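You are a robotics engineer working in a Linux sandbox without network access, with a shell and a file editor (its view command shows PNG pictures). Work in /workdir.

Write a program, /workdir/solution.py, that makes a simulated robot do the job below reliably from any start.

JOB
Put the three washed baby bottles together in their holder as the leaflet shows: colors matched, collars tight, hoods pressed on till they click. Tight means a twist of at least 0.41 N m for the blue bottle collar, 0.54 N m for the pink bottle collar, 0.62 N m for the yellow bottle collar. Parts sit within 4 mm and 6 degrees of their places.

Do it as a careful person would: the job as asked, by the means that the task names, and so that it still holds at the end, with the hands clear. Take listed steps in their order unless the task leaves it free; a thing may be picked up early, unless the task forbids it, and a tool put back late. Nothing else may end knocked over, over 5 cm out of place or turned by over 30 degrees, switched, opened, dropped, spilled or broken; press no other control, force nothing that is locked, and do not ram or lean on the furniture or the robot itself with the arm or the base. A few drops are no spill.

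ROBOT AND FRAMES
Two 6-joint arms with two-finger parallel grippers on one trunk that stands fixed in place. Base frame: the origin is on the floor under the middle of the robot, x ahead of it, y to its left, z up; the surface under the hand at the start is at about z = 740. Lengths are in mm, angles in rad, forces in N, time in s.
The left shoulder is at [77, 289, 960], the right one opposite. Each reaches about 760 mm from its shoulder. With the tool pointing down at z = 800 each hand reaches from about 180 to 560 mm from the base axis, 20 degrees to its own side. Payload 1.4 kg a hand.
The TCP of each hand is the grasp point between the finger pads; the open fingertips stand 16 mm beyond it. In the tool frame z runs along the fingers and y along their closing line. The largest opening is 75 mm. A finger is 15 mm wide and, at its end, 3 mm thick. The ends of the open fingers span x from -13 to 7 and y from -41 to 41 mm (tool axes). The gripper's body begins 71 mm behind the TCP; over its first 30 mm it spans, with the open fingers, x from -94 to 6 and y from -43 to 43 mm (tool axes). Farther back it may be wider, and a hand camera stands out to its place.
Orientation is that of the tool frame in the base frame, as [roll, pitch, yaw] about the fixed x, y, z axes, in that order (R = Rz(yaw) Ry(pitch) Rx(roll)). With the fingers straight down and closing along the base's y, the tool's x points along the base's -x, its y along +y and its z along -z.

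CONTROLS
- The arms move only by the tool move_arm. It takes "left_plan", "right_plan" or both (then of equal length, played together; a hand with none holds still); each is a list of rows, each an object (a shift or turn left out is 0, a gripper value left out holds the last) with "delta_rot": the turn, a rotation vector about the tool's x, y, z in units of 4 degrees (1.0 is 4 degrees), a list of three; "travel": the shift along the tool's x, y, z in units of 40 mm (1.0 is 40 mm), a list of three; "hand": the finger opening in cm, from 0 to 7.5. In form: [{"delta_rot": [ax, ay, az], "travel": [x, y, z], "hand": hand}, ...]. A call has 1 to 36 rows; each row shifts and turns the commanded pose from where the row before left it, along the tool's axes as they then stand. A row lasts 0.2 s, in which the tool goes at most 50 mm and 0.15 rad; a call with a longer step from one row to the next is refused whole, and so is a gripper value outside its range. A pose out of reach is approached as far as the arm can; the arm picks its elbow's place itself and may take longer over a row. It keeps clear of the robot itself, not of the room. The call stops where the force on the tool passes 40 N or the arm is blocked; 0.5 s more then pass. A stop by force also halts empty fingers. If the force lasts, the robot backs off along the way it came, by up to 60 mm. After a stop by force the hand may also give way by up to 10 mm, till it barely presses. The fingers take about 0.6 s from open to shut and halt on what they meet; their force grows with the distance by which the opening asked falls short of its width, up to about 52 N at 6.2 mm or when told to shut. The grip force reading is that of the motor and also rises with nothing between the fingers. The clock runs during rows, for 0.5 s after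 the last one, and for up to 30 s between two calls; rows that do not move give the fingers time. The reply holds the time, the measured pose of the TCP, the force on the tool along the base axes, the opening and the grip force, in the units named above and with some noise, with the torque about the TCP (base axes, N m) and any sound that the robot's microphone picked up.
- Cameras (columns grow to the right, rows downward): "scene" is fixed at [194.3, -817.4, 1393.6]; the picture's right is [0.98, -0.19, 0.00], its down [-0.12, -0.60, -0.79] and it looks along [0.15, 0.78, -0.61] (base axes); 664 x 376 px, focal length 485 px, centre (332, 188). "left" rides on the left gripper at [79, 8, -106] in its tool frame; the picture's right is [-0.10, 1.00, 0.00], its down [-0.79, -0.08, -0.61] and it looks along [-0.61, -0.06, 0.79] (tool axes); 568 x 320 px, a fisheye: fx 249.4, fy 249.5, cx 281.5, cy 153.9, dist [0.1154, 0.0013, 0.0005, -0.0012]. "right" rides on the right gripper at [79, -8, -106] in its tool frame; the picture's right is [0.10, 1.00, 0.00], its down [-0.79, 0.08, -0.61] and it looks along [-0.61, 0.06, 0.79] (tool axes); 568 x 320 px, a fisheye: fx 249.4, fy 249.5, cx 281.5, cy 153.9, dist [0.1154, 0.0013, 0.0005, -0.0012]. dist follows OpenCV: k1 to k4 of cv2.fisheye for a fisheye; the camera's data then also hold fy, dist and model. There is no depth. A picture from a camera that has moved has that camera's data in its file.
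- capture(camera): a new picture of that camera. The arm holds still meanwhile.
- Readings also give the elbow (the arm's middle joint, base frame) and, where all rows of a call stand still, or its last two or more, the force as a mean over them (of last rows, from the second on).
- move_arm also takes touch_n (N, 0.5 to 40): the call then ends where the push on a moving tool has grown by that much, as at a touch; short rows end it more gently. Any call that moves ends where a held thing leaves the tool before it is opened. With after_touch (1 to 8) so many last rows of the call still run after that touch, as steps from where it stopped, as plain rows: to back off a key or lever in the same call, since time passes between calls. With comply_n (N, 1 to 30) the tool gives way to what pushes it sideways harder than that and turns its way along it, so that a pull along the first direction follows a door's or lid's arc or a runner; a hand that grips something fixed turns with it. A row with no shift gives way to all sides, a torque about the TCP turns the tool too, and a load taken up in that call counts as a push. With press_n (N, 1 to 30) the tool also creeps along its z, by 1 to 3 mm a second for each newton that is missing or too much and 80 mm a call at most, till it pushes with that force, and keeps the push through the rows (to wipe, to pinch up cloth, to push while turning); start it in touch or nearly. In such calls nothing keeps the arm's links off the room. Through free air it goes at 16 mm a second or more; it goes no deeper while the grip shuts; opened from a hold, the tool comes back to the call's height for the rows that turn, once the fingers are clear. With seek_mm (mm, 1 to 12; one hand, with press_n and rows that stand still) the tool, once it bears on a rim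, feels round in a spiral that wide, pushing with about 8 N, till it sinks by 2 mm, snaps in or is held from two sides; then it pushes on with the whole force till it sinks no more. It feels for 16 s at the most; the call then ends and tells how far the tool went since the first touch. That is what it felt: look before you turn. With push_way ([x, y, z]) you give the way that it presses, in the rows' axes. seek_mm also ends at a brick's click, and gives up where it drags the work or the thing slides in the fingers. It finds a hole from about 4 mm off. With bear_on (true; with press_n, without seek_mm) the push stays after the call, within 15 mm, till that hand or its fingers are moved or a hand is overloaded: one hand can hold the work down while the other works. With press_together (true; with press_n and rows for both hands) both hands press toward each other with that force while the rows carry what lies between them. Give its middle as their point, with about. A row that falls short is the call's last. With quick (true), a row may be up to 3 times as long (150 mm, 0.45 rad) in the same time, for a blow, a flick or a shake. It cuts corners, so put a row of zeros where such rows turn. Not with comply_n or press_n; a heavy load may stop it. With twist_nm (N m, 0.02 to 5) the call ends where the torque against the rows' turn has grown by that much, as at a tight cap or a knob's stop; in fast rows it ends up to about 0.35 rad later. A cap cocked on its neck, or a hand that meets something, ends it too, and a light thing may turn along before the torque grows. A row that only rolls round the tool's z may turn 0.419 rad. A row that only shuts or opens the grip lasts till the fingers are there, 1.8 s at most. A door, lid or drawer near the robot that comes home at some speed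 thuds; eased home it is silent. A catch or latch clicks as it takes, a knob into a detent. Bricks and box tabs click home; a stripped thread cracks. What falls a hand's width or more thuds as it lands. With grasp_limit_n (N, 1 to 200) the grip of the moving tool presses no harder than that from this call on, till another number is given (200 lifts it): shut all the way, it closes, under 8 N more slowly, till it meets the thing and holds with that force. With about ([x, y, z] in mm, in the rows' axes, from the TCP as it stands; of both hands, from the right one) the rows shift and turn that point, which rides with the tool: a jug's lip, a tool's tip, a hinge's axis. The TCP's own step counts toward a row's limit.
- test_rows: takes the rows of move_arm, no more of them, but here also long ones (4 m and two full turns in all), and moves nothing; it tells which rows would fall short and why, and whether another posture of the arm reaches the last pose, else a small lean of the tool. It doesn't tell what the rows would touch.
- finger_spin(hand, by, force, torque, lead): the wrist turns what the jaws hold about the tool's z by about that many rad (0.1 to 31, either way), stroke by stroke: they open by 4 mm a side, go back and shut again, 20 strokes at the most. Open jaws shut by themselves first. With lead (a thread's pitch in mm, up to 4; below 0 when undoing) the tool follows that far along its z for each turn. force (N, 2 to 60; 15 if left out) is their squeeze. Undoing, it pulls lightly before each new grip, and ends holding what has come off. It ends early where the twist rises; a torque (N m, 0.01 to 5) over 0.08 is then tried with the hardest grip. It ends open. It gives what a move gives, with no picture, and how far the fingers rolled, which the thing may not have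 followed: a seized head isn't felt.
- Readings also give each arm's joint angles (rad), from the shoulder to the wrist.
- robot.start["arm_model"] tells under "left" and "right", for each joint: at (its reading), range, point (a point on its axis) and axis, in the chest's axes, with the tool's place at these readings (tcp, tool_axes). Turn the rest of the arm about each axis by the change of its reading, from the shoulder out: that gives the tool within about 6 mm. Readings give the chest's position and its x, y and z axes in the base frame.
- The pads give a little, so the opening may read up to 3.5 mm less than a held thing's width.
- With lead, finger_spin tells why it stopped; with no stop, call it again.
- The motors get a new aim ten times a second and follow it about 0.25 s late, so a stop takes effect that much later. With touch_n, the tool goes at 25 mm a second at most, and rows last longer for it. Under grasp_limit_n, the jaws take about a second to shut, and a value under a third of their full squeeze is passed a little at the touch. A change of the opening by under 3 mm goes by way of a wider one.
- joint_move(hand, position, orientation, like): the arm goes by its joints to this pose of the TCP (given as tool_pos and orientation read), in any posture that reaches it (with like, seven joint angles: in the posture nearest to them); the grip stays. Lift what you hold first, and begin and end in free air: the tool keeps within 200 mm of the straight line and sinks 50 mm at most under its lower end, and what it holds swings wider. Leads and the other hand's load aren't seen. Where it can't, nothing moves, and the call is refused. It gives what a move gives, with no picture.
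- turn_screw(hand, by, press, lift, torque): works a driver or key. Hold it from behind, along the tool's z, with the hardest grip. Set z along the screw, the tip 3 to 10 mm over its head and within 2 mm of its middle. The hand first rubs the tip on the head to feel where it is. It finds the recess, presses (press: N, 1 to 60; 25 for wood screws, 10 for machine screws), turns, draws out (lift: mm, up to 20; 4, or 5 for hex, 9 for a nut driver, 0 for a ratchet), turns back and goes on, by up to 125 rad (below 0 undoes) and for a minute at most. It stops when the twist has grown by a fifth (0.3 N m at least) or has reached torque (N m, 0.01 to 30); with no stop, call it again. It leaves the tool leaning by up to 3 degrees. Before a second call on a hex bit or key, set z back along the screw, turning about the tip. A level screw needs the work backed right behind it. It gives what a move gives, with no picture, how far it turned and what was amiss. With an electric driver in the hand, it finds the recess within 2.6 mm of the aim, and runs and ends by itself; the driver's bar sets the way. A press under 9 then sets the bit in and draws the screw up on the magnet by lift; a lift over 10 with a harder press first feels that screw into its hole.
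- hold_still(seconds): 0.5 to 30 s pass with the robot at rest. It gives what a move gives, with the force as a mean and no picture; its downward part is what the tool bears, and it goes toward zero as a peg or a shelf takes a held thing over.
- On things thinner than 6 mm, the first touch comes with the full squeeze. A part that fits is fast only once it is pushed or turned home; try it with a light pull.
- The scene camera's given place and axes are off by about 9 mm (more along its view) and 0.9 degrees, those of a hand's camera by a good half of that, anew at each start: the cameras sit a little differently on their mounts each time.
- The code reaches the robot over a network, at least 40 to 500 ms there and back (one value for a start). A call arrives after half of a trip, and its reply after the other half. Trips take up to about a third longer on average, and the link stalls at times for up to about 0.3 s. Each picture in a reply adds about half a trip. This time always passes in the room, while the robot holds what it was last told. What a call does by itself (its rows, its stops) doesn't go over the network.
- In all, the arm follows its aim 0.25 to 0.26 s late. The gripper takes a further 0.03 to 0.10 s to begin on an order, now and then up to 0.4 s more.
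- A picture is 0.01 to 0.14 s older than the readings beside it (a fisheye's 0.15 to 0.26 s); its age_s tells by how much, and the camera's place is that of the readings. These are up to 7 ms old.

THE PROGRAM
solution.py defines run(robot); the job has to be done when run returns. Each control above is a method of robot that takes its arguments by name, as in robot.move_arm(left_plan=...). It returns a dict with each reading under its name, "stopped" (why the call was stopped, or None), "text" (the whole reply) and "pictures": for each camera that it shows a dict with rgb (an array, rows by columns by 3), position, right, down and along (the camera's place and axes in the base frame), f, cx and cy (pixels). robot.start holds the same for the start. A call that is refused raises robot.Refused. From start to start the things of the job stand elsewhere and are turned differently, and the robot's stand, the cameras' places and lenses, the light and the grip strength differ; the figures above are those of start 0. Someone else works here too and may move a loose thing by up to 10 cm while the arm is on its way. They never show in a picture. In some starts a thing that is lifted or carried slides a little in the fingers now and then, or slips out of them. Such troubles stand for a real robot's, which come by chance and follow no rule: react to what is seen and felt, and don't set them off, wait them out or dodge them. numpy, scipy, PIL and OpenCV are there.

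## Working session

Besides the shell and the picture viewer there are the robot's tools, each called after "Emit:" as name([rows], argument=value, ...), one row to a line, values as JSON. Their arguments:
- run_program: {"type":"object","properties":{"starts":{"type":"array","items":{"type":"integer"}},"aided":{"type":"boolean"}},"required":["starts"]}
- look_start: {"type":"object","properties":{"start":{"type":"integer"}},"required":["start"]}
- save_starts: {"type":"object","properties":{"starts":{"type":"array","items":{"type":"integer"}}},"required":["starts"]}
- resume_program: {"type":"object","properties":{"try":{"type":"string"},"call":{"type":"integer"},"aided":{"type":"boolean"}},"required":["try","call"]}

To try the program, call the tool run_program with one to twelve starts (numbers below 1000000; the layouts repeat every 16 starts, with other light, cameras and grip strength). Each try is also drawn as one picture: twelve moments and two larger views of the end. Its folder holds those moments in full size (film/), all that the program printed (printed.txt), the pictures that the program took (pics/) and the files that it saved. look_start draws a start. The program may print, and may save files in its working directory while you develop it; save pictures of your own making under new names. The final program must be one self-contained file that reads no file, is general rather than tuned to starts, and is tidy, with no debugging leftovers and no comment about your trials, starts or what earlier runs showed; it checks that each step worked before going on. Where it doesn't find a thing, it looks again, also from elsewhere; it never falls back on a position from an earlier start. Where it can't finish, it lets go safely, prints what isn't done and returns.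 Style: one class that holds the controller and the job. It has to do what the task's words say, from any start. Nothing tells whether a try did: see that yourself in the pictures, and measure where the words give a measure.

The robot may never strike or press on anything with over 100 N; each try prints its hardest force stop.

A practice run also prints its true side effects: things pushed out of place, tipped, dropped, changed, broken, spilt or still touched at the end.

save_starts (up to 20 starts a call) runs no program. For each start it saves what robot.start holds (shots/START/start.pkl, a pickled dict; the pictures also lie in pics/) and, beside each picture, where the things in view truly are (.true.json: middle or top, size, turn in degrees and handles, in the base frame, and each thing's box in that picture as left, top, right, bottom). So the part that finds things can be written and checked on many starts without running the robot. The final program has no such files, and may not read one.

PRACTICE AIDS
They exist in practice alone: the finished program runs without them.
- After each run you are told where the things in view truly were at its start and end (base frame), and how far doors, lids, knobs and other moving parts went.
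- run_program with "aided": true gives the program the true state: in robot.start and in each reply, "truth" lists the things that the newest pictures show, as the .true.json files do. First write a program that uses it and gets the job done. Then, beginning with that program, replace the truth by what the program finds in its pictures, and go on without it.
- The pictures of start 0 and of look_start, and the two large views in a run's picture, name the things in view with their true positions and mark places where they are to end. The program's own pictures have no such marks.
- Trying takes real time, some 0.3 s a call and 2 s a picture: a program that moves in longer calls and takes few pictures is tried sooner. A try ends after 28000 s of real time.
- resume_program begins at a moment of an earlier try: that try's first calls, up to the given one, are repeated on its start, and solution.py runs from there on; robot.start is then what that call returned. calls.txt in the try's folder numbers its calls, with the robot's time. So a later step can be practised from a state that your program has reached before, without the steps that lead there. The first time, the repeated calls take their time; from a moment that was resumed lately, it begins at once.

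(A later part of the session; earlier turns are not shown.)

```bash
cd /workdir; wc -l src/*.py; cat src/a_head.py src/a_const.py src/a_init.py
```

```text
    68 src/a_const.py
   125 src/a_head.py
    49 src/a_init.py
   113 src/b_kin.py
   118 src/c_motion.py
   122 src/d_pictures.py
   243 src/e_parts.py
   205 src/f_search.py
   157 src/g_plan.py
   281 src/h_handle.py
   225 src/i_job.py
  1708 src/main.py
  3414 total
"""Puts three baby bottles together in their holder, guided by the two hand cameras.

Lengths are in mm and angles in rad. A pose is a 4 x 4 matrix in the table's frame; a part's pose
has its origin at the middle of its foot and its z along the part's axis.
"""
from collections import Counter
from itertools import combinations, cycle, product
from types import SimpleNamespace

import cv2
import numpy as np
from numpy.linalg import inv, norm
from scipy.ndimage import gaussian_filter1d
from scipy.spatial.transform import Rotation

HANDS = ("left", "right")
SIDE = {"left": 1, "right": -1}
OTHER = {"left": "right", "right": "left"}
JOINTS = [0, 1, 3, 4, 5, 6]
EX, EY, EZ = np.eye(3)
TABLE = 740.0

STIFFNESS = np.array([80.0, 80, 80, 10, 10, 10])
FRICTION_LAG = np.array([4.0, 11, 10, 9, 6, 6]) / 1000
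GEAR_PLAY = 0.003
STRAIGHT_ELBOW = 0.24
LINK_WEIGHTS = np.array([0.0, 12, 9, 4.5, 4, 6])

# An arm's errors: shift and turn of its base; per joint an offset, a sag per N m and the play of
# its gear; shift and turn of the camera on its mount. Expected values and their spreads.
ERROR_MEAN = np.r_[np.zeros(12), np.radians([0, 0.05, 0.04, 0.5, 1, 0, -0.15, -0.03, 0, 0, -0.07, -0.04]),
                   np.zeros(6)]
ERROR_SPREAD = np.r_[15, 10, 8, np.radians([0.7, 1, 0.5, 0.3, 0.6, 0.6, 3, 1.5, 3]),
                     np.radians([0.001, 0.03, 0.03, 0.4, 0.5, 0.3, 0.05, 0.04, 0.03, 0.04, 0.05, 0.05]),
                     5, 5, 5, np.radians([0.4, 0.4, 0.4])]
HOME_ERROR = np.array([2.0, 8, 3])
JITTER = np.radians([0.05, 0.02, 0.02, 0.035, 0.04, 0.04])

# Where the right hand looks from (x, y, z, heading, tilt, lean to the side); the left mirrors it.
SURVEY = [(300, -330, 940, -0.3, -0.25, 0), (430, -280, 930, -0.8, 0.3, 0.2), (570, -340, 925, -0.1, 0.55, 0),
          (500, -400, 930, 1.1, 0.45, 0), (480, -220, 930, 1.5, 0.35, -0.2), (590, -170, 925, 0.3, 0.7, 0),
          (450, -120, 930, 0.1, 0.2, 0.25), (310, -130, 950, 1.0, 0.0, 0), (340, -200, 980, 0.0, -0.05, -0.2),
          (320, -400, 980, 0.7, 0.3, 0)]

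#CONSTANTS


def unit(v):
    v = np.asarray(v, float)
    return v / (norm(v, axis=-1, keepdims=True) + 1e-12)


def rot(vector):
    return Rotation.from_rotvec(vector).as_matrix()


def rotvec(matrix):
    return Rotation.from_matrix(matrix).as_rotvec()


def frame(axes, origin):
    pose = np.eye(4)
    pose[:3, :3], pose[:3, 3] = axes, origin
    return pose


def apply(pose, points):
    return np.asarray(points, float) @ pose[:3, :3].T + pose[:3, 3]


def shifted(pose, by):
    return frame(pose[:3, :3], pose[:3, 3] + by)


def turned(pose, vector, about):
    axes = rot(vector)
    return frame(axes, about - axes @ about) @ pose


def hand_pose(position, heading, tilt):
    """Fingers down, closing line level, the tips leaning by tilt toward heading."""
    return frame(rot(heading * EZ) @ rot(-tilt * EY) @ np.diag([-1.0, 1, -1]), position)


def blend(a, b, share):
    return frame(rot(share * rotvec(b[:3, :3] @ a[:3, :3].T)) @ a[:3, :3], (a + share * (b - a))[:3, 3])


def between(a, b, step, turn):
    """Poses after a, up to and including b, that start and end gently."""
    count = np.ceil(1.3 * max(norm((b - a)[:3, 3]) / step, norm(rotvec(b[:3, :3] @ a[:3, :3].T)) / turn, 0.1))
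    even = np.arange(1, count + 1) / count
    return [blend(a, b, share) for share in even - 0.1 * np.sin(2 * np.pi * even)]


def nudge(twist):
    return frame(rot(twist[3:]), twist[:3])


def displaced(pose, twist):
    """The pose shifted, and turned about its own origin, along the axes that it is given in."""
    return frame(rot(twist[3:]) @ pose[:3, :3], pose[:3, 3] + twist[:3])


def leaning(a, b):
    """The least turn that takes direction a to direction b."""
    return unit(np.cross(a, b)) * np.arctan2(norm(np.cross(a, b)), a @ b)


def raised(pose, height):
    return shifted(pose, height * EZ)


def carry(lever):
    """Maps a body's small shift and turn at one point to those at a point that lies lever farther."""
    matrix = np.eye(6)
    matrix[:3, 3:] = np.cross(np.eye(3), lever).T
    return matrix


def both(axes):
    return np.kron(np.eye(2), axes)


#HELPERS
# Half sections of the round parts: radius, height, and whether that corner shows as a line.
PROFILES = {
    "cup": [(0, 0, 0), (30, 0, 0), (31.4, 35.6, 1), (26.7, 34, 1), (27, 6, 0), (0, 6, 0)],
    "bottle": [(0, 0, 0), (25.5, 0, 0), (26, 55, 1), (26, 72, 1), (26, 77, 0), (21.8, 84.3, 0), (17.4, 93, 0),
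               (17.4, 104.6, 1), (15.6, 104.6, 1), (15, 93, 0), (0, 93, 0)],
    "vent": [(0, 0, 0), (3.7, 0, 0), (3.7, 62, 0), (17, 62, 0), (17, 65, 1), (8.5, 65, 0), (8.5, 75, 1), (0, 75, 0)],
    "nipple": [(0, 0, 0), (17.1, 0, 0), (17.3, 2, 0), (13.6, 3, 0), (14, 12, 0), (11.7, 18, 0), (4.2, 24, 0),
               (5.2, 27, 0), (5.4, 31.7, 0), (4.1, 36, 0), (0, 37, 0)],
    "collar": [(20, 0, 0), (24.5, 0, 0), (24.7, 13, 1), (21, 13, 0), (21.5, 19.7, 1), (14, 19.7, 1), (14.5, 18.5, 0),
               (20, 18, 0)],
    "hood": [(0, 0, 0), (24.4, 0, 0), (24.6, 23, 0), (21.8, 39.3, 0), (15.4, 45.1, 0), (8.2, 47.4, 0), (0, 48, 0)],
}
CUP_PITCH = 88.0

# Convex bodies of a hand in the tool's frame as rows (a, b, c, d) of a x + b y + c z <= d; the
# finger is the one on the +y side, with the gripper shut.
FINGER_PLANES = np.array([[0, -1, 0, 0], [0, 0.96, 0.28, 7.4], [1, 0, 0, 8], [-0.81, 0, 0.58, 15.8],
                          [0, 0, 1, 15], [0, 0, -1, 75]])
BODY_PLANES = np.array([[1, 0, 0, 8], [-1, 0, 0, 90], [0, 1, 0, 50], [0, -1, 0, 50], [0, 0, 1, -62],
                        [0, 0, -1, 220]])

# Brightness and two colour contrasts from red, green and blue.
OPPONENTS = np.float32([[1 / 3, 1.2, 0.7], [1 / 3, -1.2, 0.7], [1 / 3, 0, -1.4]])

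COLOURS = ("blue", "pink", "yellow")
HUES = {"blue": (215, 16), "pink": (337, 24), "yellow": (48, 10), "amber": (39, 6), "green": (152, 18)}

WANTED = ([(kind, colour) for kind in ("bottle", "collar", "hood") for colour in COLOURS]
          + 3 * [("vent", "green"), ("nipple", "amber")])

# Per kind: points of its surface (radius toward the eye, height, 1 where it has the part's colour);
# the least and the usual saturation; how well its outline usually matches; its foot over the table.
SPOTS = {"bottle": [(26, 63, 1), (26, 40, 0), (20, 87, 0)], "collar": [(23, 10, 1), (-18, 19, 1), (0, 45, 0)],
         "hood": [(24, 12, 1), (22, 30, 1), (0, 38, 1)], "nipple": [(12, 8, 1), (0, 14, 1), (0, 55, 0)],
         "vent": [(5, 71, 1), (12, 65, 1)]}
SATURATION = {"bottle": (0.22, 0.42), "collar": (0.22, 0.42), "hood": (0.1, 0.23), "nipple": (0.38, 0.54),
              "vent": (0.22, 0.42)}
USUAL_MATCH = {"bottle": 0.62, "collar": 0.85, "hood": 0.85, "nipple": 0.7, "vent": 0.55, "cup": 0.7}
STAND = {"vent": 12.0}
WORK_AREA = np.array([[150.0, -540], [820, 480]])

# Height of a part's foot over that of its cup or bottle: clear of all below it, just before the fit
# gets close, where it comes to rest, and home.
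HEIGHTS = {"bottle": (36, 41, 6, 6), "vent": (105, 51, 43, 43), "nipple": (118, 117, 108, 108),
           "collar": (145, 117, 100, 94), "hood": (145, 121, 111, 108)}
TIGHT = {"blue": 0.41, "pink": 0.54, "yellow": 0.62}

# Per kind: the fingers' lowest corner over the part's foot, how far beyond the TCP the part's axis
# passes, the opening to approach with, and the width when held.
GRASPS = {"bottle": (50.0, 0.0, 70.0, 51.0), "vent": (67.5, 9.0, 40.0, 16.3), "nipple": (4.5, 7.0, 50.0, 26.2),
          "collar": (2.5, 7.0, 68.0, 48.5), "hood": (3.5, 5.0, 68.0, 47.9)}
TILTS = (0.35, 0.5, 0.65, 0.78, 0.86, 0.94)
SWINGS = np.arange(-1.5, 1.51, 0.15)

# Balls that fill a hand with its gripper shut (x, y, z, radius); the fingers' are on the +y side.
FINGER_BALLS = np.array([(-4, 1.5, 13, 2), (4, 1.5, 13, 2), (-15, 4, -2, 4), (3, 4, -2, 4), (-25, 6.5, -20, 6.5),
                         (1, 6.5, -20, 6.5), (-47, 11, -50, 11), (-24, 11, -50, 11), (-3, 11, -50, 11),
                         (-78, 12, -66, 12), (-42, 12, -66, 12), (-6, 12, -66, 12)])
BODY_BALLS = np.array([(x, y, -79, 12) for x in (-77, -41, -5) for y in (-37, 0, 37)]
                      + [(-43, 0, z, 34) for z in (-115, -155, -195, -235)]
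                      + [(20, 0, -120, 10), (55, 0, -120, 10), (88, 0, -117, 21)])

# Half length, half width and height of the things that are not round.
BLOCKS = {"holder": (128.0, 40.0, 8.0), "rack": (85.0, 32.0, 74.0)}
ROBOT_STAND = [-50, 0, 0, 200, 600, 0, 925]
CRUISE = 865.0
PARKING = (283.0, 418.0, 1000.0)
TWIST_PLACE = np.array([370.0, 0, 888])
class Unfinished(Exception):
    """A step of the job that could not be done."""


class Mishap(Exception):
    """Something went otherwise than planned; the step is worth another try."""


class Thing(SimpleNamespace):
    """A record that equals only itself."""
    __eq__, __ne__, __hash__ = object.__eq__, object.__ne__, object.__hash__


class BottleAssembler:
    """Controller and job. One Kalman filter holds the arms' errors and the poses of all parts."""

    def __init__(self, robot):
        self.robot = robot
        self.reading = robot.start
        self.mean, self.cov = np.zeros(0), np.zeros((0, 0))
        self.arms = {hand: self.make_arm(hand) for hand in HANDS}
        self.jitters = cycle([self.add_unknowns(np.zeros(6), JITTER) for _ in range(2 * len(SURVEY) + 4)])
        self.shapes = {kind: self.make_shape(kind) for kind in PROFILES}
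        self.parts, self.stands, self.surroundings, self.lost = [], [], [], []
        self.wanted, self.cups = Counter(WANTED), {}
        self.holder = self.rack = self.ground = self.doubt = None
        self.shaken = self.cleared = self.checked = False

    # ---------------------------------------------------------------- filter

    def add_unknowns(self, mean, spread):
        size = len(self.mean)
        self.mean = np.r_[self.mean, mean]
        self.cov = np.pad(self.cov, (0, len(mean)))
        self.cov[size:, size:] = np.diag(np.square(spread))
        return np.arange(size, len(self.mean))

    def forget(self, unknowns, spread):
        self.cov[unknowns], self.cov[:, unknowns], self.mean[unknowns] = 0, 0, 0
        self.cov[unknowns, unknowns] = np.square(spread)

    def learn(self, slope, surprise, noise):
        """Takes in a measurement that exceeds its prediction by surprise."""
        shared = self.cov @ slope.T
        gain = shared @ inv(slope @ shared + noise)
        self.mean = self.mean + gain @ surprise
        self.cov = self.cov - gain @ shared.T
        self.cov = (self.cov + self.cov.T) / 2
```

```bash
cd /workdir; cat src/b_kin.py src/c_motion.py
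```

```text
    # ---------------------------------------------------------------- kinematics

    def make_arm(self, hand):
        """The arm's geometry with all joints at zero, and its state."""
        model, chest = self.reading["arm_model"][hand], np.array(self.reading["chest position"])
        pose, points, axes = np.eye(4), [], []
        for j in JOINTS:
            points.append(apply(pose, chest + model["point"][j]))
            axes.append(np.round(pose[:3, :3] @ model["axis"][j]))
            pose = pose @ turned(np.eye(4), -model["at"][j] * unit(model["axis"][j]), chest + model["point"][j])
        zero = pose @ frame(np.transpose(model["tool_axes"]), chest + model["tcp"])
        zero[:3, :3] = np.round(zero[:3, :3])
        points = np.array(points)
        points[:, 1] = points[0, 1]
        points[4] = points[5] = points[3] + (zero[2, 3] - points[3, 2]) * EZ
        arm = Thing(
            name=hand, side=SIDE[hand], points=points, axes=np.array(axes), zero=zero,
            limits=np.array(model["range"])[JOINTS], wrist=apply(inv(zero), points[5]),
            errors=self.add_unknowns(ERROR_MEAN, ERROR_SPREAD), jitter=self.add_unknowns(np.zeros(6), JITTER),
            play=np.zeros(6), bias=np.zeros(6), strain=np.zeros(6), parked=False, gripped=None,
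            opening=75.0, tilt=0.0)
        arm.aim = self.read_pose(hand)
        arm.q = self.joints(arm, arm.aim)
        arm.mount = inv(arm.aim) @ self.read_camera(self.reading["pictures"][hand])
        tool, slope = self.true_tool(self.posture(arm))
        self.learn(slope[:3], (arm.aim - tool)[:3, 3], np.diag(np.square(HOME_ERROR)))
        return arm

    @staticmethod
    def chain(arm, q):
        """The tool's pose at joint angles q, and a point and the direction of each joint's axis."""
        axes, origin, points, lines = np.eye(3), np.zeros(3), [], []
        for point, line, turn in zip(arm.points, arm.axes, rot(arm.axes * q[:, None])):
            points.append(origin + axes @ point)
            lines.append(axes @ line)
            axes = axes @ turn
            origin = points[-1] - axes @ point
        return frame(axes, origin) @ arm.zero, np.array(points), np.array(lines)

    @staticmethod
    def joints(arm, pose):
        """Joint angles that give the pose, elbow up; the arm is straight where the pose is too far."""
        wrist = apply(pose, arm.wrist) - arm.points[0]
        heading = np.arctan2(wrist[1], wrist[0])
        out = np.array([np.cos(heading), np.sin(heading), 0])
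        x, z = pose[:3, 0], pose[:3, 2]
        pitch = np.arctan2(z @ out, z[2]) % (2 * np.pi)
        swing = np.arccos(np.clip(-arm.side * (z[1] * out[0] - z[0] * out[1]), -1, 1))
        level = out * np.cos(pitch) - EZ * np.sin(pitch)
        roll = arm.side * np.arctan2(pose[:3, 1] @ level, x @ level)
        shoulder, upper, fore, last = (complex(d[2], d[0]) for d in np.diff(arm.points[:5], axis=0))
        span = complex(wrist[2], wrist @ out) - shoulder - last * np.exp(1j * pitch)
        cosine = (abs(span) ** 2 - abs(upper) ** 2 - abs(fore) ** 2) / (2 * abs(upper) * abs(fore))
        elbow = np.arccos(np.clip(cosine, -1, 1)) - np.angle(fore / upper)
        lift = np.angle(span / (upper + fore * np.exp(1j * elbow)))
        return np.array([-arm.side * heading, lift, elbow, pitch - lift - elbow, swing, roll])

    def loads(self, arm, q):
        """Roughly the torque of the arm's own weight on each joint, in N m."""
        tool, points, lines = self.chain(arm, q)
        centres = np.vstack([(points[:4] + points[1:5]) / 2, points[5], apply(tool, [-43, 0, -90])])
        weights = LINK_WEIGHTS[:, None]
        levers = np.cumsum((centres * weights)[::-1], 0)[::-1] - np.cumsum(weights[::-1], 0)[::-1] * points
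        return (levers[:, 0] * lines[:, 1] - levers[:, 1] * lines[:, 0]) / 1000

    def base(self, arm):
        error = self.mean[arm.errors]
        return shifted(turned(np.eye(4), error[3:6], arm.points[0]), error[:3])

    def joint_errors(self, arm, loads, play, jitter):
        offset, sag, gear = self.mean[arm.errors[6:24]].reshape(3, 6)
        return offset + sag * loads + gear * play + self.mean[jitter]

    def posture(self, arm, q=None):
        q = arm.q if q is None else q
        return SimpleNamespace(arm=arm, q=q, loads=self.loads(arm, q), play=arm.play, jitter=arm.jitter)

    def true_tool(self, posture):
        """Where the tool truly is in a posture, and how its shift and turn depend on the unknowns."""
        arm, base = posture.arm, self.base(posture.arm)
        tool, points, lines = self.chain(
            arm, posture.q + self.joint_errors(arm, posture.loads, posture.play, posture.jitter))
        by_joint = both(base[:3, :3]) @ np.vstack([np.cross(lines, tool[:3, 3] - points).T, lines.T])
        tool = base @ tool
        slope = np.zeros((6, len(self.mean)))
        slope[:, arm.errors[:24]] = np.hstack([
            carry(tool[:3, 3] - arm.points[0]), by_joint, by_joint * posture.loads, by_joint * posture.play])
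        slope[:, posture.jitter] = by_joint
        return tool, slope

    def true_camera(self, posture):
        arm = posture.arm
        tool, slope = self.true_tool(posture)
        camera = tool @ arm.mount @ nudge(self.mean[arm.errors[24:]])
        slope = carry(camera[:3, 3] - tool[:3, 3]) @ slope
        slope[:, arm.errors[24:]] = both(camera[:3, :3])
        return camera, slope

    def tool(self, arm):
        return self.true_tool(self.posture(arm))[0]

    def solve(self, arm, goal):
        """The joint readings, gear play aside, at which the tool truly is at goal."""
        q = self.joints(arm, inv(self.base(arm)) @ goal)
        return q - self.joint_errors(arm, self.loads(arm, q - self.mean[arm.errors[6:12]]), 0, arm.jitter)

    def leeway(self, arm, goal):
        """How far the joints stay from their limits and the elbow from being straight at goal."""
        q = np.array([self.joints(arm, inv(self.base(arm)) @ goal) - self.mean[arm.errors[6:12]],
                      self.joints(arm, goal)])
        return min((q - arm.limits[:, 0]).min(), (arm.limits[:, 1] - q).min(),
                   (q[:, 2].min() - STRAIGHT_ELBOW - 0.17) / 2.4)

    # ---------------------------------------------------------------- motion

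    def read(self, arm, name):
        return np.array(self.reading[f"{arm.name}_{name}"])

    def read_pose(self, hand):
        axes = Rotation.from_euler("xyz", self.reading[f"{hand}_orientation"]).as_matrix()
        return frame(axes, self.reading[f"{hand}_tool_pos"])

    def take_reading(self, reply):
        self.reading = reply
        for arm in self.arms.values():
            q = self.joints(arm, self.read_pose(arm.name))
            arm.play = np.clip(arm.play + (q - arm.q) / GEAR_PLAY, -1, 1)
            arm.q = q

    def send(self, aims, **options):
        """Plays commanded poses, a list for each hand; a number among them sets the opening."""
        plans = {}
        for hand, steps in aims.items():
            arm, rows = self.arms[hand], []
            for step in steps:
                if np.isscalar(step):
                    rows.append({"hand": step / 10})
                    continue
                shift, spin = step[:3, 3] - arm.aim[:3, 3], rotvec(arm.aim[:3, :3].T @ step[:3, :3])
                count = int(max(norm(shift) / 49, norm(spin) / 0.148)) + 1
                for i in range(count):
                    axes = arm.aim[:3, :3] @ rot(spin * i / count)
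                    rows.append({"travel": (shift @ axes / count / 40).tolist(),
                                 "delta_rot": (np.degrees(spin) / count / 4).tolist()})
                arm.aim = step
            plans[hand] = rows
        length = max(map(len, plans.values()))
        for first in range(0, length, 36):
            reply = self.robot.move_arm(**options, **{
                f"{hand}_plan": (rows + [{"travel": [0, 0, 0]}] * (length - len(rows)))[first:first + 36]
                for hand, rows in plans.items()})
            self.take_reading(reply)
            if reply["stopped"]:
                for hand in plans:
                    self.arms[hand].aim = self.read_pose(hand)
                    self.arms[hand].bias, self.arms[hand].strain = np.zeros((2, 6))
                return False
        return True

    def lead(self, arm):
        """How far each joint's command lies ahead of the joint, pushing aside."""
        return self.joints(arm, arm.aim) - arm.q - arm.bias - arm.strain

    def aims_along(self, arm, path, push):
        """Commanded poses that take the tool along true poses in spite of friction and gear play."""
        gear = self.mean[arm.errors[18:24]]
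        links, lead, play, aims = arm.q + gear * arm.play, self.lead(arm), arm.play, []
        for pose in path:
            change = self.solve(arm, pose) - links
            tool, points, lines = self.chain(arm, links)
            by_joint = np.cross(lines, tool[:3, 3] - points).T
            idle = change * (abs(change) < [0, 0, 0, 0.005, 0.005, 0.005])
            change += np.r_[np.linalg.solve(by_joint[:, :3], by_joint @ idle), 0, 0, 0] - idle
            way = np.sign(change) * (abs(change) > 0.0005)
            links = links + change * abs(way)
            lead = np.where(way, way * np.clip(way * lead, 0.8 * FRICTION_LAG, 2.5 * FRICTION_LAG), lead)
            play = np.where(way, way, play)
            arm.strain += (-push * by_joint[2] / 1000 / STIFFNESS - arm.strain) * min(1, (len(aims) + 1) / 3)
            aims.append(self.chain(arm, links - gear * play + lead + arm.bias + arm.strain)[0])
        return aims

    def paced(self, arm, path):
        """The path after its first pose, slowed where the links would not keep up with the motors."""
        offsets = [self.joints(arm, pose) - self.solve(arm, pose) for pose in path]
        counts = np.minimum(abs(np.diff(offsets, axis=0)).max(1) // 0.012 + 1, 12)
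        return [blend(a, b, share) for a, b, count in zip(path, path[1:], counts)
                for share in np.arange(1, count + 1) / count]

    def move_hands(self, goals, step=40.0, turn=0.13, opening=None, push=None):
        """Takes each hand through its true poses, in free air or with a downward push; False if it was stopped."""
        aims, before = {}, {}
        for hand, poses in goals.items():
            arm = self.arms[hand]
            path = [self.tool(arm)] * (4 if push else 1)
            for pose in poses:
                path += between(path[-1], pose, step, turn)
            steps = self.aims_along(arm, self.paced(arm, path), push or 0)
            aims[hand] = [opening] * (opening is not None) + steps + steps[-1:] * (3 if step > 20 else 2)
            before[hand] = self.solve(arm, path[-1]) - self.solve(arm, path[max(0, len(path) - 3)])
        if not self.send(aims):
            return False
        for hand, last in before.items() if push is None else ():
            arm = self.arms[hand]
            ran = abs(last) > 0.01
            arm.bias += 0.4 * ran * (self.lead(arm) - np.sign(last) * FRICTION_LAG)
            arm.play = np.where(ran, np.sign(last), arm.play)
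        return True

    def move(self, arm, *poses, **manner):
        if not self.move_hands({arm.name: poses}, **manner):
            raise Mishap(f"the {arm.name} hand was stopped: {self.reading['stopped']}")

    def settle(self, arm, goal, within=0.8, tries=3):
        for _ in range(tries):
            if norm((self.tool(arm) - goal)[:3, 3] * [1, 1, 0.6]) > within:
                self.move(arm, goal, step=6)

    def slack(self, arm):
        """The commanded pose at which the hand stays where it is and presses on nothing."""
        arm.strain = np.zeros(6)
        return self.chain(arm, arm.q + arm.bias)[0]

    def grip(self, arm, opening):
        self.send({arm.name: [opening]})
        return float(self.read(arm, "gripper_width"))

    def let_go(self, arm):
        arm.gripped = None
        if not self.send({arm.name: [self.slack(arm)] * 3 + [arm.opening]}):
            self.grip(arm, arm.opening)
```

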